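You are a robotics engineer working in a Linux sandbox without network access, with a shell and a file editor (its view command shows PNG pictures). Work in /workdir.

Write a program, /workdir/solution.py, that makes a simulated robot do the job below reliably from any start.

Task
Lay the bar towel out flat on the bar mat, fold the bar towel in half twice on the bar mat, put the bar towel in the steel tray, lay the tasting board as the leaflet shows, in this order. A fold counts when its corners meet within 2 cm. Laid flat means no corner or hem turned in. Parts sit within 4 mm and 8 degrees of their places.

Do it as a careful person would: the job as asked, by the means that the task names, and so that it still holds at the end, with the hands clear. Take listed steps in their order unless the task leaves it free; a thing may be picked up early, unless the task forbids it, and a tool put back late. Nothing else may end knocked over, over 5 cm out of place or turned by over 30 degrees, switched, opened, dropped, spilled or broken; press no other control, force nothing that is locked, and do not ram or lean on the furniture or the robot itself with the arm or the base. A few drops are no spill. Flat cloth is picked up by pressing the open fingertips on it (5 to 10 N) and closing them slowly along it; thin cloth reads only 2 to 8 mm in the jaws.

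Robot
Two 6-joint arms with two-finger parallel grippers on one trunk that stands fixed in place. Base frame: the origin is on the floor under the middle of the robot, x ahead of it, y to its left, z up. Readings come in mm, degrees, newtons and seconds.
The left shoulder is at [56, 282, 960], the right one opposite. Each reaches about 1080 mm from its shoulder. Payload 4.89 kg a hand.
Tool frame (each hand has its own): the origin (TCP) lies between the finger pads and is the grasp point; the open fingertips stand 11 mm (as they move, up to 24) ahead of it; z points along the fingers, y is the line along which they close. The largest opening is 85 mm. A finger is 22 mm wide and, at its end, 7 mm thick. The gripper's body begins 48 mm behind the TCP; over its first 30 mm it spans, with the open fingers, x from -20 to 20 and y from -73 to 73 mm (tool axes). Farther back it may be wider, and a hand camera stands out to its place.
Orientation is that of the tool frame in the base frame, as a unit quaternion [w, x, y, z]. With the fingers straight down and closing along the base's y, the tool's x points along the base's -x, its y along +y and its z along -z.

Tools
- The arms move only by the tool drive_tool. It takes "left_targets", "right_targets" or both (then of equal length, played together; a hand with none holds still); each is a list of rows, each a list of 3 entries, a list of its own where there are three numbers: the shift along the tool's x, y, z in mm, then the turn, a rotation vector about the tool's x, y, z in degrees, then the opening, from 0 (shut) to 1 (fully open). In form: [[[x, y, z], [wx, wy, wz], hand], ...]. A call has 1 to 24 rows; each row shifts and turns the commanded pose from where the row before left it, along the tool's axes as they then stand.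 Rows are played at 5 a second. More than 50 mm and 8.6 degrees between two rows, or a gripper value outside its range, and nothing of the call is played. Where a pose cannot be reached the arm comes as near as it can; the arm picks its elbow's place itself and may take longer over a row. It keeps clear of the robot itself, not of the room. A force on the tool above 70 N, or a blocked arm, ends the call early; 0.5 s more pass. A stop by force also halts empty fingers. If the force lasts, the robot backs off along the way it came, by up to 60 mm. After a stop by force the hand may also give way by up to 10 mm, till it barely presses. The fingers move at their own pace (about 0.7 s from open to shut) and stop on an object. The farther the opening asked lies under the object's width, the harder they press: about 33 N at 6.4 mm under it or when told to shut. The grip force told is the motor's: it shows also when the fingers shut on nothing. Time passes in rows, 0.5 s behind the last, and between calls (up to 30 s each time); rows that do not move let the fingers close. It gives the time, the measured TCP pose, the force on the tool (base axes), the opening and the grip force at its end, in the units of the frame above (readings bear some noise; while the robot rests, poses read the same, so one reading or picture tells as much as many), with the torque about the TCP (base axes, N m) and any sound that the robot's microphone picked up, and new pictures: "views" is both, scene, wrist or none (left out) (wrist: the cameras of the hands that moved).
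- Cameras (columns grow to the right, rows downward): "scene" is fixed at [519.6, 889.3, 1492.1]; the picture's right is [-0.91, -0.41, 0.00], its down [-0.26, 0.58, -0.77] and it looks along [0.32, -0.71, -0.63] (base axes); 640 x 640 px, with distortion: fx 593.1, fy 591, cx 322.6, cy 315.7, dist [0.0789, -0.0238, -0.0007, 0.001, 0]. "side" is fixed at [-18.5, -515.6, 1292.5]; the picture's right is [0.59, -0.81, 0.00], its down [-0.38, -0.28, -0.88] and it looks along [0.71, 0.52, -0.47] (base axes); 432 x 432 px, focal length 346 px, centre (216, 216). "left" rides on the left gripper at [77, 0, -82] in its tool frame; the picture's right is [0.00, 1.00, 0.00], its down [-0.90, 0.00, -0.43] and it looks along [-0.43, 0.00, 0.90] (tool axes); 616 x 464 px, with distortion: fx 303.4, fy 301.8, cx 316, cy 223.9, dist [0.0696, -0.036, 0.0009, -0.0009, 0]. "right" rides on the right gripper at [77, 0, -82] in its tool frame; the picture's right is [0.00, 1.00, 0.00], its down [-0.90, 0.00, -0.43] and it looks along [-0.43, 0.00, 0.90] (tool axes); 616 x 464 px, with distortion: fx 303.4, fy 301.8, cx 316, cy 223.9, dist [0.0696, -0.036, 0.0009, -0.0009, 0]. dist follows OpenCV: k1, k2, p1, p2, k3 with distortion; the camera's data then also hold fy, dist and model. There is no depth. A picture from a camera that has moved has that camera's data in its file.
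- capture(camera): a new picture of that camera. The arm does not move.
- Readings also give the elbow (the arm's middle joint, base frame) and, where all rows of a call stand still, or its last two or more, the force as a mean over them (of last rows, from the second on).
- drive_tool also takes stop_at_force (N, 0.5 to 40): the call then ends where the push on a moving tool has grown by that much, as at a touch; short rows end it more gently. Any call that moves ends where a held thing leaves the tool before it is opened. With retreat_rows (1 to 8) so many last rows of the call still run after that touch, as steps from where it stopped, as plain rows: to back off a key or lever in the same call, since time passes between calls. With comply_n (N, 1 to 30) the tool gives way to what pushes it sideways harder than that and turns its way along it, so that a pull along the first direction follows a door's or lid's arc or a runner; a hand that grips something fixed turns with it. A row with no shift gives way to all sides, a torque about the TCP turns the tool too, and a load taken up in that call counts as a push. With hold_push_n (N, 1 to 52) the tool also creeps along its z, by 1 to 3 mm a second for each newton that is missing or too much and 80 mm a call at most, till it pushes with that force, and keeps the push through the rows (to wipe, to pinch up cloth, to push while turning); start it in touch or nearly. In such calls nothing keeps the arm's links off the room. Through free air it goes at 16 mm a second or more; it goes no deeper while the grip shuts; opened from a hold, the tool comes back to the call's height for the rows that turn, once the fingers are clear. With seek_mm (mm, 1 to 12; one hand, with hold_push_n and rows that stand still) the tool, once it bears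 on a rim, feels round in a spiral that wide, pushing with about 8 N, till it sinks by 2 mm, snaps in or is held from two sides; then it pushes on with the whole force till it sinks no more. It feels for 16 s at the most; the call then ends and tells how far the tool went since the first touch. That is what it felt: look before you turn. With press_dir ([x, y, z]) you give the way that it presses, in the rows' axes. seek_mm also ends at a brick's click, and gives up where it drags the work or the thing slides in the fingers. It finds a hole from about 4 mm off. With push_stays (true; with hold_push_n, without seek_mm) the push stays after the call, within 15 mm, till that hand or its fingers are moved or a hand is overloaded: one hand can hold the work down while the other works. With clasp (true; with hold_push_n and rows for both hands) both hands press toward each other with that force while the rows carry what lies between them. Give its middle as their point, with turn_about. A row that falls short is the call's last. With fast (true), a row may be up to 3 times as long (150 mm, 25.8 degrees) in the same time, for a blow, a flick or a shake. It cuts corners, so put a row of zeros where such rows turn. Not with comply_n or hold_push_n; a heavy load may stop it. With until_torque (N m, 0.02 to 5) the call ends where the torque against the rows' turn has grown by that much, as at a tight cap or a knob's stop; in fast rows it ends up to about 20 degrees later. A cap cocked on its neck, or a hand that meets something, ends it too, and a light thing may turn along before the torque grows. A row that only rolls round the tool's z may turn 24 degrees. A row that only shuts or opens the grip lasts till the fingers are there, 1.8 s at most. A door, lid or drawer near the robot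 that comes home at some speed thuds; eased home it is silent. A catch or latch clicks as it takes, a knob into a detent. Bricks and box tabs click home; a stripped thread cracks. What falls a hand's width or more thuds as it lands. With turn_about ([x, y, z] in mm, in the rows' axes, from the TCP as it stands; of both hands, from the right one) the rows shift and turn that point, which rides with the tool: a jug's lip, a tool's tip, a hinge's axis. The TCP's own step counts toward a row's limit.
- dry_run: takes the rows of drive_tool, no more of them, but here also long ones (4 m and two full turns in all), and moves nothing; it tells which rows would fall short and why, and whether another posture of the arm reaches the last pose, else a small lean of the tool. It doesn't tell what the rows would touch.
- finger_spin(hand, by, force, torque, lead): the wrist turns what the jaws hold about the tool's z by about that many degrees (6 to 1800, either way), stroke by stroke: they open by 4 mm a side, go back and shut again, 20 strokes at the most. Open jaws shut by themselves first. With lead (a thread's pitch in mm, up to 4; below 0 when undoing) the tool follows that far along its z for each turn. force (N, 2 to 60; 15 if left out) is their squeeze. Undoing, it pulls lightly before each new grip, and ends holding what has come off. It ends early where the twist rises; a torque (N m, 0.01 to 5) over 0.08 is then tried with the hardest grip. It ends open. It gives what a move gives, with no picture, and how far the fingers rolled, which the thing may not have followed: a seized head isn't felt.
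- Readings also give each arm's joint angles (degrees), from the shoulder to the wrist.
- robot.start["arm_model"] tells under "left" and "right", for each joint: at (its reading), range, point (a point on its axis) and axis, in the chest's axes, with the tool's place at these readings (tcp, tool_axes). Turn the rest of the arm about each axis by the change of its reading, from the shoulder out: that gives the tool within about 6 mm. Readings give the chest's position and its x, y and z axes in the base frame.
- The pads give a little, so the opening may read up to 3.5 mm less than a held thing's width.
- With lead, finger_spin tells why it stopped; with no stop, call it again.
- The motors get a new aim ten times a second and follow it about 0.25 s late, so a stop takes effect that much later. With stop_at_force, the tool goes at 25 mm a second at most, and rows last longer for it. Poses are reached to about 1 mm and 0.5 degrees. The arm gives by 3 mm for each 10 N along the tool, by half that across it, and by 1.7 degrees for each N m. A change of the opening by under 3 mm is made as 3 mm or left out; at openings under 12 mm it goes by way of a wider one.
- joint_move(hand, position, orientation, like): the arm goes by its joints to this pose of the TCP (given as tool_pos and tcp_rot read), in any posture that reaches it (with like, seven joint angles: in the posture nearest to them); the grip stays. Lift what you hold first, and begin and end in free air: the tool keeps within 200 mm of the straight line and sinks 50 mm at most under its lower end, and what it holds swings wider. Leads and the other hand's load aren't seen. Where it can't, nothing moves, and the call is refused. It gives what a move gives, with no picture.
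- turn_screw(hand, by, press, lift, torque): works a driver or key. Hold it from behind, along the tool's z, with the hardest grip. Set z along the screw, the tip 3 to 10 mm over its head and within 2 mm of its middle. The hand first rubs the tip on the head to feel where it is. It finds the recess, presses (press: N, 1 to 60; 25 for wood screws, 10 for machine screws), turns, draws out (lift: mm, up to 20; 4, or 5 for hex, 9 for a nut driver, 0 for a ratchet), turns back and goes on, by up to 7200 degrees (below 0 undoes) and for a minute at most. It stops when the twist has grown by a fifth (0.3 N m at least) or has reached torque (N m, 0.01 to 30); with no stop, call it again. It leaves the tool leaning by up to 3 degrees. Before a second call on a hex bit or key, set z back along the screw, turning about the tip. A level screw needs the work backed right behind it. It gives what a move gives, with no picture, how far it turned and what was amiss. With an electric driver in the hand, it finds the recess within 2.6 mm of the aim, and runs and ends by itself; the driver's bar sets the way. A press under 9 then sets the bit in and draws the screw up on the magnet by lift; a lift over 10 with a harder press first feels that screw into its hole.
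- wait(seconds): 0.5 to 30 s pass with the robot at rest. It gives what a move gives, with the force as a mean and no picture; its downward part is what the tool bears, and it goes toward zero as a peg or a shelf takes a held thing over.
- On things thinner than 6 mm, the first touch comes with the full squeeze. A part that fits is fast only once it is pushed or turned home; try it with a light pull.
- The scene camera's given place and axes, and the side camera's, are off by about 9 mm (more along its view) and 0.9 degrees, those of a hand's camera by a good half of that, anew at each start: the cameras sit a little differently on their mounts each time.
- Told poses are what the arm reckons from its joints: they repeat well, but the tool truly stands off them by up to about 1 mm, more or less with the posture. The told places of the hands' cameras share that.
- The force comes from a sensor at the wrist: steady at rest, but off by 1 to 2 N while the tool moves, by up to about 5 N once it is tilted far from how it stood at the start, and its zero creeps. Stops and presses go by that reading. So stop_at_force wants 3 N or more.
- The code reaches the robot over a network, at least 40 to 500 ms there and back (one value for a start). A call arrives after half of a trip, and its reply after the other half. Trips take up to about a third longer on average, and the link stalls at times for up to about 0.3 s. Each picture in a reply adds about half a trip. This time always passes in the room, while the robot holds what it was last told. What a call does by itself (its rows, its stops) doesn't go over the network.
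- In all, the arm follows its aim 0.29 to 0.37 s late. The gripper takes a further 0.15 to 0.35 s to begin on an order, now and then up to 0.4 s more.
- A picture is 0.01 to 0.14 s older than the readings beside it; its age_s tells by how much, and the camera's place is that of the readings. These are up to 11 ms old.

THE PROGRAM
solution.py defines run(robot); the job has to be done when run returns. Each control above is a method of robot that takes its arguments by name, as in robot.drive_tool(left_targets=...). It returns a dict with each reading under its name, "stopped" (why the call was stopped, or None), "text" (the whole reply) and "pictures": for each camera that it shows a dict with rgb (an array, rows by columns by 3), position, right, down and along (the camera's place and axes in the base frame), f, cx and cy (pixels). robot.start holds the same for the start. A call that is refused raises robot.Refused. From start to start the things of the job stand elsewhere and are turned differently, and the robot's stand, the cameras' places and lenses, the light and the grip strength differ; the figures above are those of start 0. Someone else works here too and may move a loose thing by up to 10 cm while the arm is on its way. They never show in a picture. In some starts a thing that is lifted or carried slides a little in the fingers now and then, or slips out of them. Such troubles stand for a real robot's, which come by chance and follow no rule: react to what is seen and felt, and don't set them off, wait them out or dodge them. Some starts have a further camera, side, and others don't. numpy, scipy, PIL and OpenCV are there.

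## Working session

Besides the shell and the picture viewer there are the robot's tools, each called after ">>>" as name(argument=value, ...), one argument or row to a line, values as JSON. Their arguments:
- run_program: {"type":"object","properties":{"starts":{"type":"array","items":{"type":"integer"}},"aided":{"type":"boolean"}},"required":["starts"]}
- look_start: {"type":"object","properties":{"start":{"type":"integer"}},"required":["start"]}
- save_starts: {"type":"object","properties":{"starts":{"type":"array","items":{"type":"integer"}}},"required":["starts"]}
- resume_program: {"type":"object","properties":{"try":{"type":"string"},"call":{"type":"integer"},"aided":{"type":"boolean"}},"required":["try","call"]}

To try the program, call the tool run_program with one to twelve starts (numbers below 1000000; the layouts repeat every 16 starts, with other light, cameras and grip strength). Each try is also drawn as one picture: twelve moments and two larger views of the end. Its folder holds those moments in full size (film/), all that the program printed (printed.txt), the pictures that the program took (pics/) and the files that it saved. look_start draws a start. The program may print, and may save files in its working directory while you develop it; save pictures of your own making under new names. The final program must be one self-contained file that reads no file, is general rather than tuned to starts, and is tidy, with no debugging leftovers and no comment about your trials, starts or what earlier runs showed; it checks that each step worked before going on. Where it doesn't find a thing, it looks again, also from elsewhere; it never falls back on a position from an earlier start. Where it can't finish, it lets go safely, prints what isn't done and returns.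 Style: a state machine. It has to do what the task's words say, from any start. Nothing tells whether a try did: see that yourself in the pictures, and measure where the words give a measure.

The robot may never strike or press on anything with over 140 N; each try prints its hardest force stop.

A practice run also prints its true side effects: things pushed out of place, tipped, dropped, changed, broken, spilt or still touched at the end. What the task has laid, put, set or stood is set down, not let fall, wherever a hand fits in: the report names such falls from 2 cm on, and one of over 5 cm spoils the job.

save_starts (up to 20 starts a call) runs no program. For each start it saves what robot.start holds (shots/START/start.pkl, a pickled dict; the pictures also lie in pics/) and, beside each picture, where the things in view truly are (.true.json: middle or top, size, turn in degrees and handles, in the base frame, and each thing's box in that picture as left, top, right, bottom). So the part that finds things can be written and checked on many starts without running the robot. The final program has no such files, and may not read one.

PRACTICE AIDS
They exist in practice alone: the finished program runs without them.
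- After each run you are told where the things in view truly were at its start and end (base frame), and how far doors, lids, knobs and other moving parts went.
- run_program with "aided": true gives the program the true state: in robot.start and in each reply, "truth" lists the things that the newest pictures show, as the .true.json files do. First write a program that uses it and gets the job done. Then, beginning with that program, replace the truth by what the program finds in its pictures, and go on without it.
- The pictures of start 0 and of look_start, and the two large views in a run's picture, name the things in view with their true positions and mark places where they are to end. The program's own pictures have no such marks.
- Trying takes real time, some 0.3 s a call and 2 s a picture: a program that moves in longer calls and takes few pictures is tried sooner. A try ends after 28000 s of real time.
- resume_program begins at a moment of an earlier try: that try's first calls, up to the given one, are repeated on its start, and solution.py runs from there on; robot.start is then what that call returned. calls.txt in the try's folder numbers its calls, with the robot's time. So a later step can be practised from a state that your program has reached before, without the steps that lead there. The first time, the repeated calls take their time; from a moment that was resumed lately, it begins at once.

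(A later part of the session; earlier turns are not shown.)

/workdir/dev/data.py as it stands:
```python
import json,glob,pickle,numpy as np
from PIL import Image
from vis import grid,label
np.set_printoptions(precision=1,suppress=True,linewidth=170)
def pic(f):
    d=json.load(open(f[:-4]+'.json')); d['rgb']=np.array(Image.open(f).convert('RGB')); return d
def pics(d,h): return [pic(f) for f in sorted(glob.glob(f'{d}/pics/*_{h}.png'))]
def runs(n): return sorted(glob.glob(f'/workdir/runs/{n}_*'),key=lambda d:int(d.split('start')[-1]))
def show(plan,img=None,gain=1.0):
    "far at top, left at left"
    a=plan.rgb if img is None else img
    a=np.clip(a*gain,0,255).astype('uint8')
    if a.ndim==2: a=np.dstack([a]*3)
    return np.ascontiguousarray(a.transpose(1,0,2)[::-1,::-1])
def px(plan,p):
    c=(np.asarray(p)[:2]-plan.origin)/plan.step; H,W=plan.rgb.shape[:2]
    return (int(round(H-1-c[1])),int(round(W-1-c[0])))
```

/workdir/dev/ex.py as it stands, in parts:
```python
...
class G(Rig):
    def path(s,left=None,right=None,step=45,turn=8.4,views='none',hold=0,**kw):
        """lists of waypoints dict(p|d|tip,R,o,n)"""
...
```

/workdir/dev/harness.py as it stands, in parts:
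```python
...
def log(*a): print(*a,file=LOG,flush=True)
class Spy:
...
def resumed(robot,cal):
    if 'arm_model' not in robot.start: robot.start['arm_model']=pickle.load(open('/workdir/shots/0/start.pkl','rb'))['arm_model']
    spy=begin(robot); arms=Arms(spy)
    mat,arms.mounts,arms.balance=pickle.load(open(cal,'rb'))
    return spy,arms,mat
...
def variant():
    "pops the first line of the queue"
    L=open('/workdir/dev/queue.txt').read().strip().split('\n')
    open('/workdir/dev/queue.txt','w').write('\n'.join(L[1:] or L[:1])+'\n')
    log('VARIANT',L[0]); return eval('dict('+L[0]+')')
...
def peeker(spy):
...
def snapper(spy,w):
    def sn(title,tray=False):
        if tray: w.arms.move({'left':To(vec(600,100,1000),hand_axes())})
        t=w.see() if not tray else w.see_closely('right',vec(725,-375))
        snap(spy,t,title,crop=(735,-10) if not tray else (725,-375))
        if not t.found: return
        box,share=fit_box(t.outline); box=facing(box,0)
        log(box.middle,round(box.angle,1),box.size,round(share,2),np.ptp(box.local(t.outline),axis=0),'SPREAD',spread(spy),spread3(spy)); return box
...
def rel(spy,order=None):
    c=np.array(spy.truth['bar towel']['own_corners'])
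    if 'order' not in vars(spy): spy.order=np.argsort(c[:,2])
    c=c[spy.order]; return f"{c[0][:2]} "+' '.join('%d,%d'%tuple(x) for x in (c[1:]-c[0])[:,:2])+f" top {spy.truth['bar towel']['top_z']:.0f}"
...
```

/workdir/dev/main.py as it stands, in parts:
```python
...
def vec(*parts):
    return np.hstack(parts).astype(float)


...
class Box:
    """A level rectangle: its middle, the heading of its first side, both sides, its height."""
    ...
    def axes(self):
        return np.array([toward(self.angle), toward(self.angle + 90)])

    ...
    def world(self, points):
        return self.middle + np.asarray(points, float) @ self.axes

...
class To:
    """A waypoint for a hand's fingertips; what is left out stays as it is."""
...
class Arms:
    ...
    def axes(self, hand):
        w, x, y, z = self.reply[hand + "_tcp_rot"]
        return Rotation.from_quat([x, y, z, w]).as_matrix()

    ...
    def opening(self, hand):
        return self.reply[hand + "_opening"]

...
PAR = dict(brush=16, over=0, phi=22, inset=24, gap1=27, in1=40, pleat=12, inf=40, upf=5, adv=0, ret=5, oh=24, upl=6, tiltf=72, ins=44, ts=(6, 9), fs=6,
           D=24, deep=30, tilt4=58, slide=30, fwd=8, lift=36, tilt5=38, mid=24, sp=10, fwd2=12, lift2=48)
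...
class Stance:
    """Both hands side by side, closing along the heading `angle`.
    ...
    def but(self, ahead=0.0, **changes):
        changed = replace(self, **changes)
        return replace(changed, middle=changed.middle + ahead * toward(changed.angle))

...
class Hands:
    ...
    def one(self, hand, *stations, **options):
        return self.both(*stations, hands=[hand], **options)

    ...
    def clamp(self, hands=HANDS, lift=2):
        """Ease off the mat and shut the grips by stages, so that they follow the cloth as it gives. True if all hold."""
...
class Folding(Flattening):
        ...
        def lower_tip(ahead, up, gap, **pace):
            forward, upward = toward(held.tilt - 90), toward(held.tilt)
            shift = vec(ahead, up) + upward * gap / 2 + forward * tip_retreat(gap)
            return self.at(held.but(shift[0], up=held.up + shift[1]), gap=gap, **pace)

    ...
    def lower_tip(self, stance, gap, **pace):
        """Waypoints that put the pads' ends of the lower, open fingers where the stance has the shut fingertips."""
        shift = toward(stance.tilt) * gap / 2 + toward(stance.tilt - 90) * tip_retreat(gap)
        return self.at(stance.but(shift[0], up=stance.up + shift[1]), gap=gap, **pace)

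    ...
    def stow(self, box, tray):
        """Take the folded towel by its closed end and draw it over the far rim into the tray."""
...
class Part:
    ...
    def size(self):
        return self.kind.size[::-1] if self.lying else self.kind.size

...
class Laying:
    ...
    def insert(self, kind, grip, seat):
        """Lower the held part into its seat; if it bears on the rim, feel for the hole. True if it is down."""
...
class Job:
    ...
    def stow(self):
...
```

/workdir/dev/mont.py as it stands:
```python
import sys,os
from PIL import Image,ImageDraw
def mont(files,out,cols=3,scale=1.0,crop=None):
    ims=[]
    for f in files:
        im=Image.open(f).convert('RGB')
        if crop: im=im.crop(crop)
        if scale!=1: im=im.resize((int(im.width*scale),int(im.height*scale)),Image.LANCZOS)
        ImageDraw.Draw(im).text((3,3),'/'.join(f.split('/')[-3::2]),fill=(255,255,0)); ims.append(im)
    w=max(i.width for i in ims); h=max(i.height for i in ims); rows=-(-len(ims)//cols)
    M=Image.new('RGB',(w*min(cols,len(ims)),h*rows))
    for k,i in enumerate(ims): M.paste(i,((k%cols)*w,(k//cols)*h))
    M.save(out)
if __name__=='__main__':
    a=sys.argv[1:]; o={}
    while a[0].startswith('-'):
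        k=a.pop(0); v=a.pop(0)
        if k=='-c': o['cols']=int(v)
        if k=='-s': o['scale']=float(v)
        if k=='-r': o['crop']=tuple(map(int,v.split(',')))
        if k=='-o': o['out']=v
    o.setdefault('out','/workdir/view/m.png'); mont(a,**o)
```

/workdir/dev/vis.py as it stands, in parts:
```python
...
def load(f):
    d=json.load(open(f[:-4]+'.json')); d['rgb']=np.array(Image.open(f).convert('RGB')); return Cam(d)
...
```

```bash
cd /workdir; cat src/g_flatten.py; cat dev/harness.py dev/full.py
```

```text
# ---------------------------------------------------------------- laying the towel flat

PINCH_GAP = 43.0        # the fingers' opening as they come down on cloth
PINCH_DEPTH = 30.0      # a pinch lies this far within the edge that it lifts
PINCH_INSET = 13.0      # and this far within the side
DRAW = 70.0


def lies_flat(towel):
    """Whether the outline is the towel's full rectangle, with every corner there and no fold within."""
    box, share = fit_box(towel.outline)
    gaps = [np.linalg.norm(towel.outline - corner, axis=1).min() for corner in box.corners()]
    note('flat?', round(share, 2), np.round(gaps), box.size, round(float(box.outside(towel.outline).min()), 1),
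         round(float(np.percentile(towel.creases[towel.depth > 6], 99.8)), 3))
    return (share > 0.8 and max(gaps) < 8.5 and box.outside(towel.outline).min() > -8
            and (np.abs(np.sort(box.size) - np.sort(TOWEL_SIZE)) < 8).all())


def fullness(span):
    """Near one if a span is that of one of the towel's sides."""
    return math.exp(-(np.abs(TOWEL_SIZE - span).min() / 14) ** 2)


def edges_to_lift(towel, longest):
    """Pairs of points by which to lift the towel, the most promising first.

    Best are bare corners at the ends of a full edge. Without any, the two ends of the `longest` line bring some out.
    """
    ring = towel.outline[::5]
    a, b = np.unravel_index(np.linalg.norm(ring[:, None] - ring, axis=2).argmax(), (len(ring),) * 2)
    edges = [(longest, ring[a], ring[b])]
    for corner, way in itertools.product(towel.corners, (1, -1)):
        trust = (corner.clean + 0.01) ** 0.5
        end, clean = towel.edge_end(corner, way)
        span = length(end - corner.point)
        if span > 140 and clean <= corner.clean:
            whole = fullness(span) * (0.25 + clean ** 0.5)
            edges.append((trust * (0.4 + span / TOWEL_SIZE[0] + whole), corner.point, end))
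        for other in towel.corners:
            line = other.tip - corner.point
            if 130 < length(line) < 330 and unit(line) @ corner.sides[way < 0] > 0.85 and length(other.tip - end) > 30:
                edges.append((trust * (0.3 + 0.6 * length(line) / TOWEL_SIZE[0]), corner.point, other.tip))
    return sorted(edges, key=lambda edge: -edge[0])


def pinch_place(towel, nominal, along, inward):
    """The place nearest to the nominal one at which both open fingertips bear on the cloth."""
    shifts = np.array(sorted(itertools.product(range(0, 90, 2), range(-60, 62, 2)), key=length))
    places = nominal + shifts @ np.array([along, inward])
    fingers = [towel.inside(places + a * along + b * inward * (PINCH_GAP / 2 + 2)) for a in (-4, 8) for b in (-1, 1)]
    return places[(np.min(fingers, 0) > 2).argmax()]


class Flattening(Hands):
    def stance_on(self, a, b, inward):
        """A stance with a hand at each of two points, if possible with the cloth behind it; or None."""
        ahead = heading(-inward)
        for angle in (ahead, wrap(ahead + 180)):
            flips = [(0, 0)] if abs(angle) < 60 else [(0, 180) if angle > 0 else (180, 0), (0, 0)]
            for flip in flips if abs(angle) < 110 else ():
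                stance = self.eased(Stance((a + b) / 2, angle, length(b - a), flip=flip), 110)
                if stance and self.eased(stance.but(middle=self.mat.middle, angle=self.mat.angle, up=40)):
                    return stance
        return None

    def fetch(self, towel, tries):
        """Lift the towel near a corner with one hand and draw it out across the mat."""
        arms, mat = self.arms, self.mat
        hand = "left" if mat.local(towel.middle)[1] > 0 else "right"
        side = SIDE[hand]
        towel = self.see_closely(hand, towel.middle)
        if not towel.found:
            return
        tips = [corner.tip for corner in sorted(towel.corners, key=lambda corner: -corner.clean)] + [towel.middle]
        tip = tips[tries % len(tips)]
        yaw = heading(tip - arms.shoulder[hand][:2])
        along = toward(yaw) * math.copysign(1, toward(yaw) @ (towel.middle - tip))
        place = pinch_place(towel, tip + along * PINCH_INSET, along, left_of(along))
        axes = arms.leaning(hand, vec(place, mat.z + 90), yaw)
        if axes is None or not arms.move({hand: [To(vec(place, mat.z + 90), axes, PINCH_GAP), To()]}):
            return
        arms.move({hand: To(vec(place, mat.z + 8), step=25)})
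        arms.move({hand: [To(rows=6), To(gap=14, rows=5)]}, hold_push_n=7)
        if not self.clamp([hand]):
            note('MISS fetch')
            return self.let_go([hand])
        high = over_mat(mat, -40, -side * 130, 410)
        if not arms.move({hand: [To(by=(0, 0, 150), step=30),
                                 To(over_mat(mat, 0, side * 170, 350), hand_axes(mat.angle, 15)),
                                 To(high, hand_axes(mat.angle, 30, mat.angle - side * 40)), To(rows=3),
                                 To(over_mat(mat, -20, side * 50, 150), hand_axes(mat.angle), step=28),
                                 To(over_mat(mat, -20, side * 165, 8), step=28)]}):
            note('LOST fetch')
            return self.put_down()
        self.let_go([hand])

    def spread(self, towel, a, b):
        """Lift the towel by the edge between two points, stretch it and draw it over the mat.

        Gives the way that it was drawn (1 is away from the robot), 0 if it slipped, None if the edge is out of reach.
        """
        arms, mat = self.arms, self.mat
        along = unit(b - a)
        inward = left_of(along) * math.copysign(1, left_of(along) @ (towel.middle - a))
        a, b = (pinch_place(towel, end + sign * along * PAR['inset'] + inward * PINCH_DEPTH, sign * along, inward)
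                for end, sign in ((a, 1), (b, -1)))
        stance = length(b - a) > 105 and self.stance_on(a, b, inward)
        if not stance:
            return None
        way = -1 if toward(stance.angle) @ inward > 0 else 1
        note('pair', a, b, way)
        if not self.pinch(stance, PINCH_GAP):
            note('MISS')
            self.let_go()
            return 0
        lifted = stance.but(up=110, span=stance.span - 4)
        hanging = Stance(mat.world((-way * 50 - 20, -15)), mat.angle, lifted.span, 310, flip=stance.flip)
        if not self.carry(self.at(lifted, step=30), *(self.near(lifted.blend(hanging, k / 3)) for k in (1, 2, 3))):
            note('LOST lift')
            self.put_down()
            return 0
        self.both({hand: To(by=vec(mat.axes[1] * SIDE[hand] * (390 - lifted.span) / 2, 0), step=2.5) for hand in HANDS},
                  stop_at_force=3)
        span = length(arms.tip("left") - arms.tip("right")) - 6
        note('taut', stance.span, span + 6)
        depth = TOWEL_SIZE[0] if span < 265 else TOWEL_SIZE[1]
        ahead = way * min(depth / 2 + 25, mat.size[0] / 2 - 5) - max(0, 290 - depth)
        end = Stance(mat.world((ahead - way * PINCH_DEPTH, -20 if span < 320 else -10)), mat.angle, span,
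                     flip=stance.flip)
        hang = depth - 2 * PINCH_DEPTH
        if not self.carry(self.near(end.but(-way * (hang + 60), up=hang + 45)), To(rows=3),
                          self.near(end.but(-way * (hang + 20), up=hang - 15), step=20),
                          self.near(end.but(-way * (hang / 2 + 30), up=hang / 2), step=25),
                          self.near(end.but(-way * 45, up=40), step=25),
                          self.near(end.but(way * 8, up=22), step=20), To(), self.near(end.but(up=6), rows=2)):
            note('LOST lay')
            self.put_down()
            return 0
        self.both(To(gap=30, by=vec(way * mat.axes[0] * 12, 0), rows=3), To(rows=3))
        self.rise()
        return way

    def smooth(self, towel, way):
        """If the towel is open but for its hem, press two bare corners and draw them the given way. True if done."""
        mat = self.mat
        a, b = (max(towel.corners, key=lambda corner: mat.local(corner.tip) @ (way, side)) for side in (0.8, -0.8))
        span = length(a.point - b.point)
        room = mat.size[0] / 2 - 8 - max(way * mat.local(corner.point)[0] for corner in (a, b))
        if min(a.clean, b.clean) < 0.01 or fullness(span) < 0.3 or towel.area < 0.75 * TOWEL_SIZE.prod() or room < 30:
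            return False
        start = Stance((a.point + b.point) / 2, wrap(heading(a.point - b.point) - 90), span - 24).but(-way * 4)
        far = self.eased(start.but(max(way, 0) * min(room, DRAW), up=60))
        if not far:
            return False
        start = start.but(splay=far.splay, tilt=far.tilt)
        self.stroke(start, start.but(way * min(room, DRAW), span=start.span + 10), force=6)
        return True

    def stroke(self, start, end, force):
        """Press the shut fingertips on the cloth and draw them from one stance to another."""
        shifts = {hand: self.poses(end)[hand][0] - tip for hand, (tip, _) in self.poses(start).items()}
        if self.both(self.at(start.but(up=60), gap=0), To(), self.at(start.but(up=start.up + 5), step=25)):
            self.both(To(rows=3), {hand: To(by=shifts[hand], step=8) for hand in HANDS}, To(), hold_push_n=force)
        self.rise()

    def flatten(self):
        """Work the towel until it lies flat on the mat; gives its rectangle."""
        way, best, stalls, fetches, longest = 0, 0.0, 0, 0, 0.38
        for _ in range(60):
            towel = self.see()
            snapshot(towel)
            if not towel.found:
                raise Trouble("the bar towel was not found")
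            if self.mat.outside(towel.outline).max() < 0 and lies_flat(towel):
                return fit_box(towel.outline)[0]
            if way and len(towel.corners) > 1 and self.smooth(towel, -way):
                way = 0
                continue
            if remedy(self, towel):
                way = 0
                continue
            stalls = 0 if towel.area > best + 4000 else stalls + 1
            best, way = max(best, towel.area), None
            nearly = towel.area > 0.75 * TOWEL_SIZE.prod()
            if self.mat.outside(towel.middle) < -40 and stalls < (12 if nearly else 6):
                edges = edges_to_lift(towel, longest)
                if nearly:
                    edges.sort(key=lambda edge: -edge[0] * (0.5 if self.is_near(towel, *edge[1:]) else 1))
                note('edges', *[round(e[0], 2) for e in edges[:4]], 'stalls', stalls)
                skip = sum(edge[0] > 0.6 * edges[0][0] for edge in edges[1:1 + (0, 0, 1, 0, 2, 1)[stalls % 6]])
                for score, a, b in edges[skip:] + edges[:skip]:
                    way = self.spread(towel, a, b)
                    if way is not None:
                        longest = 0.02 if score == longest else 0.25
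                        break
            if way is None:
                self.fetch(towel, fetches // 2)
                best, stalls, fetches, longest = 0.0, 0, fetches + 1, 0.38
        raise Trouble("the bar towel would not lie flat")

    def is_near(self, towel, a, b):
        """Whether the edge between two points is the one toward the robot."""
        return unit((a + b) / 2 - towel.middle) @ self.mat.axes[0] < -0.5


import sys,os,time,pickle,random,traceback
import numpy as np, cv2
import main
from main import *
from data import show,px,label
from PIL import Image
np.set_printoptions(precision=0,suppress=True,linewidth=200)
LOG=open('log.txt','a'); CALLS=open('spy.txt','a'); T0=time.time()
START=int(os.getcwd().split('start')[-1].split('_')[0])
def log(*a): print(*a,file=LOG,flush=True)
class Spy:
    "logs replies and keeps the newest truth"
    def __init__(s,robot): s._r=robot; s.start=robot.start; s.Refused=robot.Refused; s.truth={}; s.t=0; s.n=0; s.last=robot.start; s._take(robot.start)
    def _take(s,r):
        if isinstance(r.get('truth'),list):
            for t in r['truth']: s.truth[t['name']]=t
        if 'left_tool_pos' in r: s.last=r
        s.t=r.get('time',s.t)
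    def __getattr__(s,k):
        f=getattr(s._r,k)
        def call(**kw):
            r=f(**kw); s.n+=1; s._take(r)
            ex=[l for l in r['text'].split('\n') if l and not l.startswith(('stops so far','hardest press','time','left_','right_','chest','left joints','right joints')) and 'as was asked' not in l]
            if k!='capture': print(s.n,f"{s.t:.1f}",k,*[f"{h[0]} {np.array(r[h+'_tool_pos'])} o{r[h+'_opening']:.1f} g{r[h+'_grip_force']:.0f} f{np.array(r[h+'_ft_force'])}" for h in HANDS],r['stopped'] or '',file=CALLS,flush=True)
            if ex and k!='capture': log(f'   !! {s.n}',' | '.join(ex)[:260])
            return r
        return call
    def towel(s):
        t=s.truth.get('bar towel')
        return '' if not t else ' '.join('(%d %d %d)'%tuple(c) for c in t['own_corners'])+f" open {t['lies_open']} top {t['top_z']:.0f}"
    def note(s,*a):
        r=s.last
        log(f'{s.t:.0f}s #{s.n}',*[round(x,1) if isinstance(x,float) else x for x in a],f"o {r['left_opening']:.1f} {r['right_opening']:.1f}")
def draw(t,title='',truth=None,gain=1.3,crop=None):
    im=show(t.plan,gain=gain)
    if t.found:
        for c in t.corners:
            cv2.circle(im,px(t.plan,c.point),3,(255,0,255),1); q=px(t.plan,c.tip); label(im,f'{c.clean:.2f}',(q[0]-15,q[1]-6),(255,255,255),0.5)
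    if truth:
        for c in truth['own_corners']: cv2.circle(im,px(t.plan,c),2,(255,0,0),-1)
    if crop is not None:
        q=px(t.plan,crop); im=np.ascontiguousarray(im[max(q[1]-200,0):q[1]+200,max(q[0]-240,0):q[0]+240])
    return label(im,title,(3,15),s=0.55)
N=[0]
def snap(spy,t,title,crop=(795,-10)):
    Image.fromarray(draw(t,f'{START} {N[0]} {title}',spy.truth.get('bar towel'),crop=crop)).save(f'top{N[0]:02d}.png'); 
    log(f'== {N[0]} {title} t{spy.t:.0f} #{spy.n} real{time.time()-T0:.0f}',spy.towel()); N[0]+=1
def begin(robot):
    spy=Spy(robot); main.note=spy.note
    return spy
def resumed(robot,cal):
    if 'arm_model' not in robot.start: robot.start['arm_model']=pickle.load(open('/workdir/shots/0/start.pkl','rb'))['arm_model']
    spy=begin(robot); arms=Arms(spy)
    mat,arms.mounts,arms.balance=pickle.load(open(cal,'rb'))
    return spy,arms,mat
def facing(box,angle):
    "the same box, its first side the one nearest to this heading"
    k=round(wrap(angle-box.angle)/90)
    return Box(box.middle,wrap(box.angle+90*k),box.size[::-1] if k%2 else box.size,box.z)

def variant():
    "pops the first line of the queue"
    L=open('/workdir/dev/queue.txt').read().strip().split('\n')
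    open('/workdir/dev/queue.txt','w').write('\n'.join(L[1:] or L[:1])+'\n')
    log('VARIANT',L[0]); return eval('dict('+L[0]+')')
def spread(spy):
    c=np.array(spy.truth['bar towel']['own_corners'])[:,:2]
    return round(max(length(a-b) for a in c for b in c))
def spread3(spy):
    c=np.array(spy.truth['bar towel']['own_corners'])
    return round(max(length(a-b) for a in c for b in c))
def peeker(spy):
    def peek(t=None):
        ims=[]
        for h in HANDS:
            im=Image.fromarray(np.clip(spy.capture(camera=h)['pictures'][h]['rgb']*1.3,0,255).astype(np.uint8)).crop((116,160,516,460))
            ims.append(np.array(im.rotate(90 if h=='left' else -90,expand=True)))
        Image.fromarray(np.hstack(ims)).save(f'peek{spy.n:03d}.png')
        log('peek',spy.towel())
    return peek
def snapper(spy,w):
    def sn(title,tray=False):
        if tray: w.arms.move({'left':To(vec(600,100,1000),hand_axes())})
        t=w.see() if not tray else w.see_closely('right',vec(725,-375))
        snap(spy,t,title,crop=(735,-10) if not tray else (725,-375))
        if not t.found: return
        box,share=fit_box(t.outline); box=facing(box,0)
        log(box.middle,round(box.angle,1),box.size,round(share,2),np.ptp(box.local(t.outline),axis=0),'SPREAD',spread(spy),spread3(spy)); return box
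    return sn
def rel(spy,order=None):
    c=np.array(spy.truth['bar towel']['own_corners'])
    if 'order' not in vars(spy): spy.order=np.argsort(c[:,2])
    c=c[spy.order]; return f"{c[0][:2]} "+' '.join('%d,%d'%tuple(x) for x in (c[1:]-c[0])[:,:2])+f" top {spy.truth['bar towel']['top_z']:.0f}"
def side_look(spy,w,point,hand='left',yaw=-90,up=14,back=95,lean=40):
    "a low view of a point"
    tip=vec(point[:2]-back*toward(yaw),w.mat.z+up)
    w.arms.move({hand:To(tip+(0,0,120),hand_axes(yaw,lean),85)})
    v=w.arms.look({hand:(tip,hand_axes(yaw,lean))})[0]; u=v.project(vec(point[:2],w.mat.z+8)).astype(int)
    Image.fromarray(np.clip(v.rgb*1.3,0,255).astype(np.uint8)).crop((u[0]-150,u[1]-100,u[0]+150,u[1]+100)).rotate(180).resize((600,400),Image.BICUBIC).save(f'peek{spy.n:03d}.png')
    w.arms.move({hand:To(by=(0,0,120))})
from harness import *
def pairs(spy):
    c=np.array(spy.truth['bar towel']['own_corners'])
    return min((round(max(length((c[0]-c[k])[:2]),length(np.subtract(*[c[j] for j in (1,2,3) if j!=k])[:2]))) for k in (1,2,3)))
def full(robot,cap=3000,board=True,drops=False,setup=None):
    spy=begin(robot); job=Job(spy); rnd=random.Random(START); cur=[None]; puts=[0]
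    def tr(n):
        o=spy.truth.get(n); return o and (o['centre'],o['yaw'],o['tilt'])
    def sn(t):
        if isinstance(t,str):
            if t not in ('hover','lying'): spy.capture(camera='left')
            log('  ',t,tr(cur[0]),'tip',job.arms.tip('left').round(1).tolist()); return
        if t is None: log('   at',spy.n,spy.towel()); return
        tray=t.plan.rgb.shape[0]<600
        snap(spy,t,job.state.name if job.state is not State.FLATTEN else '',crop=(725,-375) if tray else (780,-10))
        if job.state is State.FIRST_FOLD: log('SPREAD',pairs(spy))
        elif job.state is not State.FLATTEN: log('SPREAD',spread(spy),spread3(spy))
        if time.time()-T0>cap and job.state is State.FLATTEN: raise Trouble('time')
    main.snapshot=sn
    def hook():
        pickle.dump((job.cloth.mat,job.arms.mounts,job.arms.balance),open('cal.pkl','wb')); log('edge',job.cloth.table_edge)
        w=job.laying; sight=w.sight; put=w.put; arms=job.arms
        dr={rnd.randrange(1,5),rnd.randrange(6,10)} if drops else set()
        def sight2(part,others):
            cur[0]=f'{part.colour} {part.kind.name}'; v=sight(part,others); log('   true',cur[0],tr(cur[0])); return v
        def put2(part,grip,wary):
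            puts[0]+=1
            if time.time()-T0>cap+1500: raise Trouble('time')
            if puts[0] not in dr: return put(part,grip,wary)
            f=rnd.uniform(0,1); tip=arms.tip('left')+(0,0,90); goal=grip.at(vec(w.seat(part.kind,part.colour)[:2],w.table+CLEAR,part.kind.yaw))
            w.move(To(tip),To(tip+f*(goal.tip-tip),gap=60)); w.move(To(gap=85),To(rows=6),look=True); log('DROPPED',round(f,2),tr(cur[0])); w.release(65); return False
        w.sight=sight2; w.put=put2
        if setup: setup(job,spy,rnd)
    try:
        job.step(); hook()
        while job.state is not State.DONE:
            log('STATE',job.state.name,f't{spy.t:.0f} #{spy.n} real{time.time()-T0:.0f}')
            if job.state is State.LEAFLET and not board: break
            job.step()
    except Trouble as e: log('TROUBLE',e)
    except Exception: log(traceback.format_exc())
    job.clear_hands()
    for n in spy.truth:
        if board and ('glass' in n or 'block' in n or 'board' in n or 'tray' in n): log('FINAL',n,tr(n) if 'centre' in spy.truth[n] else spy.truth[n])
    log('END',spy.t,round(time.time()-T0))
```

```bash
cd /workdir; cat dev/see.sh dev/stages.py dev/sum.py dev/folds.py; ls runs | tail -5; cat runs/048_start124/log.txt | cut -c1-220
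```

```text
cd /workdir; d=$(ls -d runs/*/ | tail -1); grep -v ^peek $d/log.txt | sed -E 's/; the commanded.*//' | cut -c1-170; [ -n "$1" ] && cat $d/spy.txt | cut -c1-130; ls $d/peek* >/dev/null 2>&1 && python3 dev/mont.py -c 3 -s 1 $(ls $d/peek* $d/top0[1-9].png 2>/dev/null); date
import sys,re,glob,numpy as np
for d in sorted(glob.glob(f'/workdir/runs/{sys.argv[1]}_*')):
    L=open(d+'/log.txt').read().split('\n'); out=[]; on=False; order=None; prev=None
    for l in L:
        c=np.array([tuple(map(int,m)) for m in re.findall(r'\((\d+) (-?\d+) (\d+)\)',l)])
        if len(c)!=4:
            if on and ' grip ' in l: out.append('g'+l.split()[3].split('.')[0])
            if on and l.startswith('STATE') and 'STOW' not in l: on=False; print(d[-3:],' '.join(out)); out=[]
            continue
        if 'FIRST_FOLD' in l: near=np.argsort(c[:,0]); order=sorted(near[2:],key=lambda i:c[i,2])+sorted(near[:2],key=lambda i:-c[i,2])
        if 'SECOND_FOLD' in l: on=True
        if on:
            r=(c[order][1:]-c[order][0])[:,:2]; s='['+' '.join('%d,%d'%tuple(x) for x in r)+']'
            out.append(s if prev is None or np.abs(r-prev).max()>1 or l.startswith('==') else '"'); prev=r
import sys,glob,re
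run=sys.argv[1]
for d in sorted(glob.glob(f'/workdir/runs/{run}_*'),key=lambda d:int(d.split('start')[-1].split('_')[0])):
    out=[]
    for l in open(d+'/log.txt'):
        l=l.strip()
        if l.startswith('=='):
            m=re.search(r'== (\d+) (\w*) t.*open ([\d.]+) top (\d+)',l)
            if m: out.append(f"{m[1]}:{m[2][:2]}" if m[2] else f"{m[1]}={float(m[3])*100:.0f}")
        elif ' pair ' in l: out.append('>' if ' 1 o' in l else '<')
        elif 'MISS' in l: out.append('MISS')
        elif 'LOST' in l: out.append('LOST')
        elif l.startswith('REMEDY'): out.append('['+' '.join(l.split()[1:3])+']')
        elif l.startswith('SPREAD'): out.append('('+'/'.join(l.split()[1:])+')')
        elif l.startswith('{'): out.append(l.replace("'",'').replace(' ',''))
        elif l.startswith(('TROUBLE','END','Traceback')): out.append(l.split(' Box')[0])
        elif l.startswith('STATE') and l.split()[1] in ('LEAFLET','FIRST_FOLD'): out.append('FLAT' if 'FIRST' in l else 'STOWED')
        elif l.startswith('!!'): out.append('!')
    print(d.split('start')[-1],' '.join(out))
import sys; sys.path.insert(0,'/workdir/dev')
from data import *
import glob,re,cv2
from PIL import Image
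ims=[]
for d in sorted(glob.glob(f'/workdir/runs/{sys.argv[1]}_*')):
    L=open(d+'/log.txt').read()
    for k in sys.argv[2:]:
        for n in re.findall(r'== (\d+) '+k,L)[:1]:
            im=np.array(Image.open(f'{d}/top{int(n):02d}.png'))
            ims.append(label(cv2.resize(im[95:305,145:335],None,fx=1.4,fy=1.4,interpolation=cv2.INTER_CUBIC),d[-3:],(3,15)))
grid(ims,6)
045_start130
045_start131
046_start124
047_start124
048_start124
== 0 fold2 t263 #1 real7 (827 63 747) (821 61 747) (823 63 745) (825 61 753) open 0.27 top 765
[763. -18.] -1.6 [128. 167.] 1.0 [130. 169.] SPREAD 6 8
[823.  63.] 4,0 -2,-2 2,-2 top 765
clear 19.991660784529728
peek (828 63 747) (821 61 747) (823 63 745) (826 61 752) open 0.25 top 769
   6 [823.  63.] 5,0 -2,-2 3,-2 top 769 84.7 79.4
peek (828 63 747) (821 61 747) (823 63 745) (827 61 750) open 0.22 top 789
   9 [823.  63.] 5,0 -2,-2 4,-2 top 789 84.7 79.0
peek (828 63 747) (821 61 747) (823 63 745) (827 60 750) open 0.24 top 784
   12 [823.  63.] 5,0 -2,-2 4,-3 top 784 80.2 79.0
286s #14 grip 17.7 o 12.5 79.0
288s #15 grip 16.9 o 12.5 79.0
290s #16 grip 17.3 o 12.5 79.0
peek (828 63 747) (821 60 747) (823 63 745) (827 60 750) open 0.25 top 772
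   20 [823.  63.] 5,0 -2,-3 4,-3 top 772 12.5 79.0
peek (830 63 746) (822 60 747) (823 63 745) (825 62 752) open 0.23 top 805
   24 [823.  63.] 7,0 -1,-3 2,-1 top 805 12.5 79.0
306s #26 grip 17.7 o 12.5 4.9
308s #27 grip 22.1 o 12.5 4.6
peek (830 63 746) (822 60 747) (823 63 745) (824 62 753) open 0.23 top 805
   29 [823.  63.] 7,0 -1,-3 1,-1 top 805 12.5 4.6
peek (803 -305 747) (801 -310 746) (800 -307 745) (791 -301 751) open 0.23 top 782
   33 [ 800. -307.] 3,2 1,-3 -9,6 top 782 12.5 4.6
True
== 1 tray t340 #39 real237 (798 -302 747) (796 -307 746) (795 -304 745) (786 -298 751) open 0.26 top 759
[ 728. -377.] -5.2 [131. 167.] 0.99 [134. 170.] SPREAD 13 14
[ 795. -304.] 3,2 1,-3 -9,6 top 759
```

```bash
cd /workdir; python3 - <<'E'
import json,glob
f=sorted(glob.glob('shots/0/pics/*scene*.true.json'))[0]
d=json.load(open(f))
for t in (d if isinstance(d,list) else d.get('things',d)):
    if any(k in t['name'] for k in ('towel','mat','tray')): print(t)
E
ls runs/048_start124; cat runs/048_start124/printed.txt | head
```

```text
{'name': 'bar towel', 'centre': [945.0, -341.0, 761.0], 'corners': [[973.0, -240.0, 746.0], [872.0, -274.0, 741.0], [936.0, -432.0, 753.0], [985.0, -422.0, 744.0]], 'top_z': 805.0, 'own_corners': [[885.0, -362.0, 741.0], [950.0, -431.0, 759.0], [985.0, -422.0, 744.0], [872.0, -274.0, 741.0]], 'lies_open': 0.2, 'box': [343, 178, 398, 229]}
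{'name': 'bar mat', 'top': [800.0, -10.0, 744.0], 'size': [430.0, 370.0], 'yaw': -90.0}
{'name': 'towel tray', 'top': [725.0, -375.0, 744.0], 'size': [234.0, 184.0], 'yaw': -90.0}
{'name': 'steel tray', 'centre': [725.0, -375.0, 751.0], 'size': [240.0, 190.0, 22.0], 'yaw': -90.0, 'tilt': 0, 'foot_top_z': [740.0, 762.0], 'box': [412, 185, 485, 253]}
calls.txt
film
film.png
log.txt
peek006.png
peek009.png
peek012.png
peek020.png
peek024.png
peek029.png
peek033.png
pics
printed.txt
solution.py
spy.txt
top00.png
top01.png
```

```bash
cd /workdir; cat > solution.py <<'E'
import sys
sys.path.insert(0,'/workdir/dev')
from harness import *
def run(robot):
    spy,arms,mat=resumed(robot,'/workdir/runs/045_start124/cal.pkl')
    w=Folding(arms,mat); w.table_edge=-210.
    V=variant()
    pk=peeker(spy); sn=snapper(spy,w)
    def peek(t=None): pk(); log('  ',spy.n,rel(spy),arms.opening('left'),arms.opening('right'))
    main.snapshot=peek
    box=sn('fold2'); log(rel(spy))
    def gather(fold):
        lo=fold.but(-14,up=7.5,tilt=58,span=30,splay=(0,14))
        w.one('right',w.lower_tip(lo.but(-10,up=60),80),w.lower_tip(lo.but(up=13),80,step=15),To())
        down=(-arms.axes('right')[2]).tolist()
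        w.one('right',To(rows=5),To(by=(24,0,0),step=4),hold_push_n=2,press_dir=down)
        w.one('right',*[To(by=b,step=4) for b in V['rise']]); peek()
        if V.get('clamp'):
            at=lo.but(24+sum(b[0] for b in V['rise']),up=lo.up+sum(b[2] for b in V['rise']))
            w.one('right',w.lower_tip(at,50,rows=3),w.lower_tip(at,14,rows=4),To()); w.clamp(['right'],lift=0)
            w.one('right',To(by=V['clamp'],step=8)); peek()
        return True
    def both(box):
        fold = Stance(box.world((-box.size[0] / 2, 0)), box.angle, box.size[1] - PAR['ins'], splay=(7, 7))
        lo=fold.but(-14,up=7.5,tilt=58); w.flip=fold.flip
        w.both(w.lower_tip(lo.but(-10,up=60),80),w.lower_tip(lo.but(up=13),80,step=15),To())
        down=(-arms.axes('right')[2]).tolist()
        w.both(To(rows=5),To(by=(24,0,0),step=4),hold_push_n=2,press_dir=down); peek()
        w.both(*[To(by=b,step=4) for b in V['rise']]); peek()
        at=lo.but(24+sum(b[0] for b in V['rise']),up=lo.up+sum(b[2] for b in V['rise']))
        w.both(w.lower_tip(at,50,rows=3),w.lower_tip(at,14,rows=4),To()); ok=w.clamp(lift=0)
        PAR['deep']=V['deep']
        return at if ok else None
    if V.get('both'): w.take_fold=both
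    else: w.gather_fold=gather
    log(w.stow(box,Box(vec(725,-375),0,vec(184,234),744))); sn('tray',True); log(rel(spy))
E
cat > dev/queue.txt <<'E'
both=1,rise=[(6,0,8),(10,0,6)],deep=20
rise=[(6,0,8),(8,0,6)],clamp=(8,0,20)
E
```

```text
(no output)
```

>>> resume_program(
  try="045_start124",
  call=81,
  aided=true,
)

```text
start 124: the program ran to its end; ended at 300 s after 18 calls; force stops 0; side effects: none; picture: runs/049_start124/film.png
truly, at the start (base frame, mm): bar towel middle [945.0, -341.0, 761.0], its own corners [[885.0, -362.0, 741.0], [950.0, -431.0, 759.0], [985.0, -422.0, 744.0], [872.0, -274.0, 741.0]], 20% lying open; bar mat top [800.0, -10.0, 744.0], turned -90.0 degrees; towel tray top [725.0, -375.0, 744.0], turned -90.0 degrees; yellow taster glass middle [892.0, 340.0, 776.0], turned -98.0 degrees; yellow name block middle [812.0, 401.0, 756.0], turned -74.0 degrees; red taster glass middle [899.0, 512.0, 776.0], turned -95.0 degrees; red name block middle [799.0, 268.0, 756.0], turned -97.0 degrees; black taster glass middle [901.0, 228.0, 776.0], turned -100.0 degrees; black name block middle [821.0, 512.0, 756.0], turned -83.0 degrees; blue taster glass middle [916.0, 428.0, 776.0], turned -101.0 degrees; blue name block middle [801.0, 337.0, 756.0], turned -89.0 degrees; steel tray middle [725.0, -375.0, 751.0], turned -90.0 degrees; tasting board middle [705.0, 370.0, 755.0], turned -90.0 degrees
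truly, at the end (base frame, mm): bar towel middle [765.0, -15.0, 749.0], its own corners [[827.0, 63.0, 747.0], [821.0, 61.0, 747.0], [823.0, 63.0, 745.0], [825.0, 61.0, 751.0]], 26% lying open; bar mat top [800.0, -10.0, 744.0], turned -90.0 degrees; towel tray top [725.0, -375.0, 744.0], turned -90.0 degrees; yellow taster glass middle [892.0, 340.0, 776.0], turned -98.0 degrees; yellow name block middle [812.0, 401.0, 756.0], turned -74.0 degrees; red taster glass middle [899.0, 512.0, 776.0], turned -95.0 degrees; red name block middle [799.0, 268.0, 756.0], turned -97.0 degrees; black taster glass middle [901.0, 228.0, 776.0], turned -100.0 degrees; black name block middle [821.0, 512.0, 756.0], turned -83.0 degrees; blue taster glass middle [916.0, 428.0, 776.0], turned -101.0 degrees; blue name block middle [801.0, 337.0, 756.0], turned -89.0 degrees; steel tray middle [725.0, -375.0, 751.0], turned -90.0 degrees; tasting board middle [705.0, 370.0, 755.0], turned -90.0 degrees
```

```bash
cd /workdir; bash dev/see.sh
```

```text
VARIANT both=1,rise=[(6,0,8),(10,0,6)],deep=20
== 0 fold2 t263 #1 real6 (827 63 747) (821 61 747) (823 63 745) (825 61 753) open 0.27 top 765
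[764. -18.] -1.6 [128. 167.] 1.0 [131. 169.] SPREAD 6 8
[823.  63.] 4,0 -2,-2 2,-2 top 765
   5 [823.  63.] 4,0 -2,-2 3,-2 top 767 82.1 79.4
   8 [823.  63.] 5,0 -2,-2 4,-2 top 782 82.1 79.0
283s #10 grip 17.2 7.7 o 0.0 2.3
286s #11 grip 18.1 22.5 o 0.0 2.3
   13 [823.  63.] 5,0 -2,-2 4,-2 top 785 0.0 2.3
False
== 1 tray t300 #18 real129 (827 63 747) (821 61 747) (823 63 745) (825 61 751) open 0.26 top 769
[823.  63.] 4,0 -2,-2 2,-2 top 769
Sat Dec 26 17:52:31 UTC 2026
```

View /workdir/view/m.png

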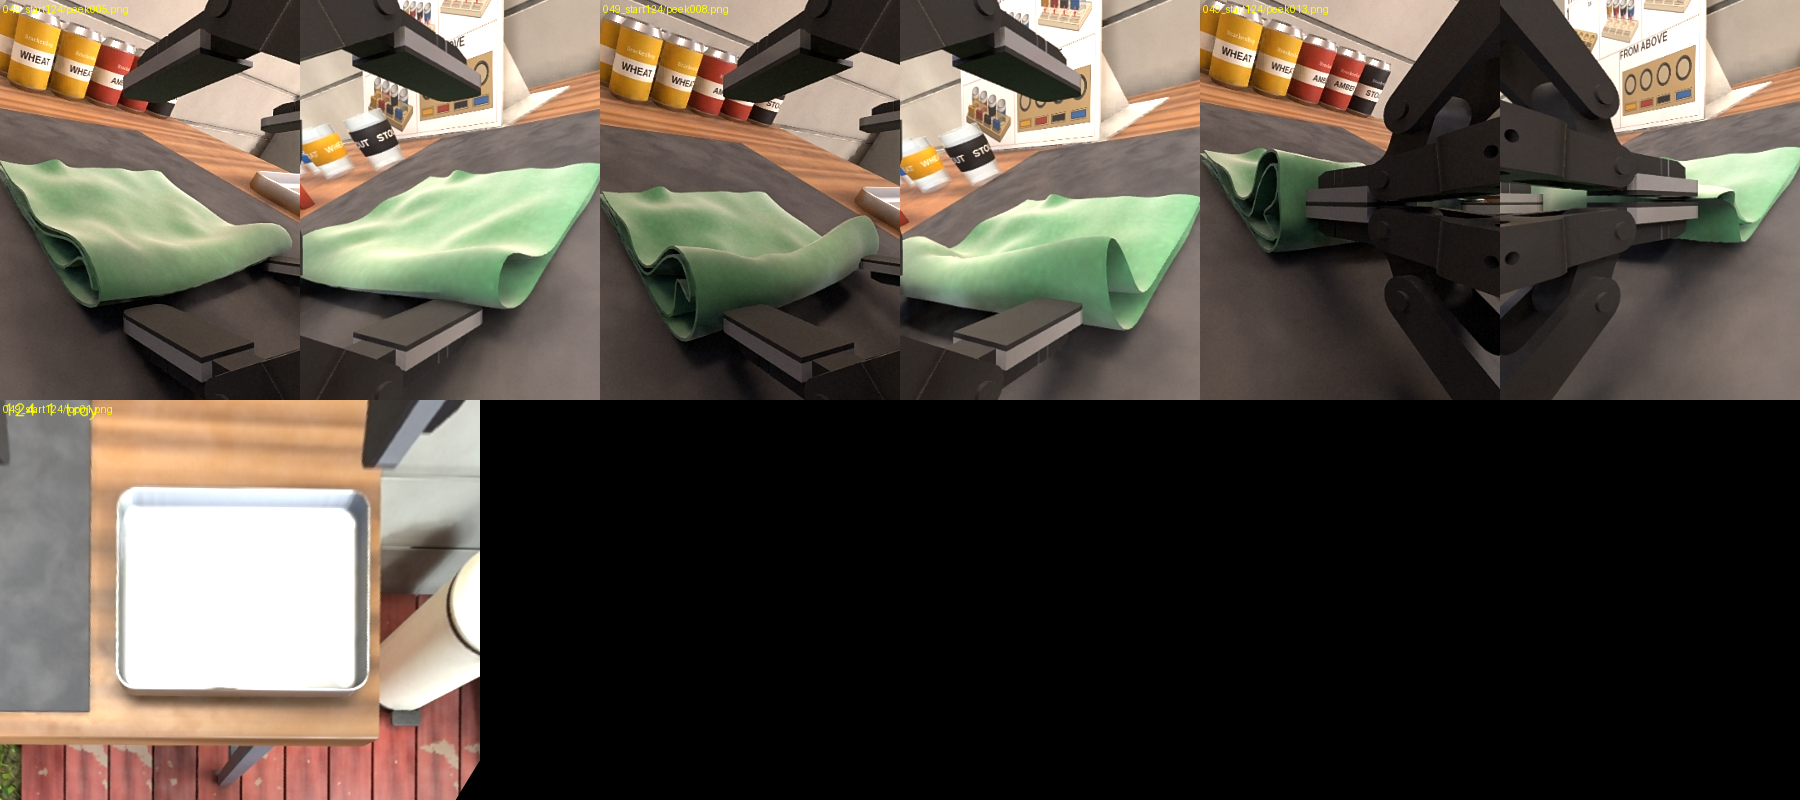

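```bash
cd /workdir; python3 dev/stages.py 045; ls runs | awk -F_ '{print $1}' | uniq -c | tr '\n' ' '
```

```text
120 [3,-5 25,-4 23,-11] g37 " g29 g28 g29 " [3,-4 30,-2 29,-9] g29 [3,-4 30,-3 28,-11] [5,-6 29,-12 25,-19] [5,-7 29,-13 25,-20]
121 [-3,0 8,-5 7,-6] g20 [-2,0 8,-7 6,-9] g24 [-2,0 7,-6 6,-7] [-1,0 8,-5 10,-6] g21 " [3,-2 13,-6 12,-8] [3,-2 11,-6 10,-8]
122 [2,0 10,-4 8,-6] g21 g21 g21 [2,0 7,-4 -12,-5] g4 g5 g4 [5,0 11,-4 -7,-4] [6,0 11,-4 -4,-3] g28 " [6,2 12,-3 -7,1] [7,1 13,-4 -5,0]
123 [3,-3 22,0 22,2] g16 g15 g15 [2,-3 21,-2 18,-3] g25 g25 g25 " [1,-2 22,-1 19,-1] g25 " [-3,3 19,-5 16,-3] [-3,2 18,-6 16,-4]
124 [-2,-2 4,0 2,-2] g6 g22 [-2,-2 5,0 -15,0] g21 [-2,-2 4,1 -22,3] [-1,-2 5,1 -20,3] g22 " [-2,-2 4,1 -22,1] [-2,-2 4,1 -20,2]
125 [-6,3 7,0 4,0] g17 g17 g16 [-6,2 8,-1 0,-2] g22 g26 " [-3,2 13,-1 -5,4] g19 " [3,-1 15,-6 -1,1] [2,-1 13,-6 -3,1]
126 [0,0 9,2 -1,-1] g33 g33 g32 [0,0 9,3 -7,-3] g33 " [1,0 9,3 -4,-2] g28 " [3,0 12,0 -6,-1] [3,-1 12,-1 -5,-1]
127 [-1,-1 19,-2 10,-3] g16 g14 g12 [0,-1 17,-12 8,-15] g27 [1,0 22,-13 14,-14] [2,-2 30,-15 19,-13] g21 " [5,-5 34,-20 22,-14] [5,-5 34,-20 22,-14]
128 [4,3 21,2 16,-2] g17 g26 " g22 g22 g22 [3,3 21,1 15,1] [5,4 22,2 15,3] g20 [4,4 20,1 13,2] [7,5 21,-4 18,-2] [7,4 21,-4 18,-2]
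129 [32,-10 40,-15 25,-6]
130 [8,-2 11,-1 11,-5] g36 [7,-2 10,-1 -8,4] g18 g22 [8,-3 10,-2 -13,5] [9,-2 12,-2 -8,3] g26 " [17,-4 20,-7 -4,2] [17,-4 20,-7 -4,2] [17,-4 20,-7 -4,2]
131 [0,-3 25,-5 11,-1] g20 [0,-3 22,-14 8,-13] g23 [-1,-3 23,-13 8,-10] [1,-1 28,-12 12,-8] g25 " [4,-4 33,-17 16,-10] [4,-4 33,-18 16,-11]
      1 002       4 003       8 004      10 005       1 006       1 007       1 008      10 009      12 010       1 011       1 012       1 013       1 014       1 015       1 016       1 017       1 018       1 019       1 020       1 021       1 022       1 023       1 024       1 025       1 026       1 027       1 028       1 029      12 030      12 031       1 032       1 033       1 034       1 035       1 036       1 037       1 038       1 039       1 040       1 041       1 042      12 043      12 044      12 045       1 046       1 047       1 048       1 049 
```

```bash
cd /workdir; for d in runs/0[2-4]*; do n=$(ls -d ${d%%_*}_* | wc -l); if [ $n -eq 1 ]; then echo "$d: $(grep -h VARIANT $d/log.txt | head -1 | cut -c9-120) | $(grep -oh 'SPREAD.*' $d/log.txt | tr '\n' ' ') | $(grep -o 'def [a-z_]*' $d/solution.py | tr '\n' ' ' | sed 's/def //g')"; fi; done
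```

```text
runs/020_start65:  |  | run 
runs/021_start65: D=40 | SPREAD 36  | run 
runs/022_start65: back=6 |  | run 
runs/023_start65: back=6 |  | run 
runs/024_start65: F=3 |  | run see drag 
runs/025_start65: F=3,row=30,gap=43,drag=70,low=6,back=8 |  | run see edge drag 
runs/026_start65: F=3,row=17,gap=28,drag=45,low=6,back=4 |  | run see edge drag 
runs/027_start65:  |  | run 
runs/028_start65:  |  | run see stroke 
runs/029_start65:  |  | run see pts drag 
runs/032_start88:  | SPREAD 420 420 SPREAD 268 268 SPREAD 238 239 SPREAD 238 239 SPREAD 235 235  | run sn 
runs/033_start88:  | SPREAD 420 420 SPREAD 250 251 SPREAD 171 172 SPREAD 160 165  | run sn 
runs/034_start88:  | SPREAD 420 420 SPREAD 252 253 SPREAD 253 254 SPREAD 274 274  | run peek sn 
runs/035_start88:  | SPREAD 420 420 SPREAD 251 251 SPREAD 5 15 SPREAD 60 60  | run peek sn 
runs/036_start88:  | SPREAD 5 15 SPREAD 8 16 SPREAD 23 28  | run 
runs/037_start88:  | SPREAD 5 15 SPREAD 33 36 SPREAD 58 60 SPREAD 91 92  | run 
runs/038_start88:  | SPREAD 5 15 SPREAD 108 108  | run 
runs/039_start88:  | SPREAD 5 15 SPREAD 26 30  | run 
runs/040_start88:  | SPREAD 5 15 SPREAD 124 126  | run 
runs/041_start88:  | SPREAD 5 15 SPREAD 20 25  | run 
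runs/042_start88:  | SPREAD 5 15 SPREAD 15 20  | run 
runs/046_start124:  | SPREAD 6 8  | run 
runs/047_start124:  | SPREAD 6 8  | run 
runs/048_start124:  | SPREAD 6 8 SPREAD 13 14  | run peek gather 
runs/049_start124: both=1,rise=[(6,0,8),(10,0,6)],deep=20 | SPREAD 6 8  | run peek gather both 
```

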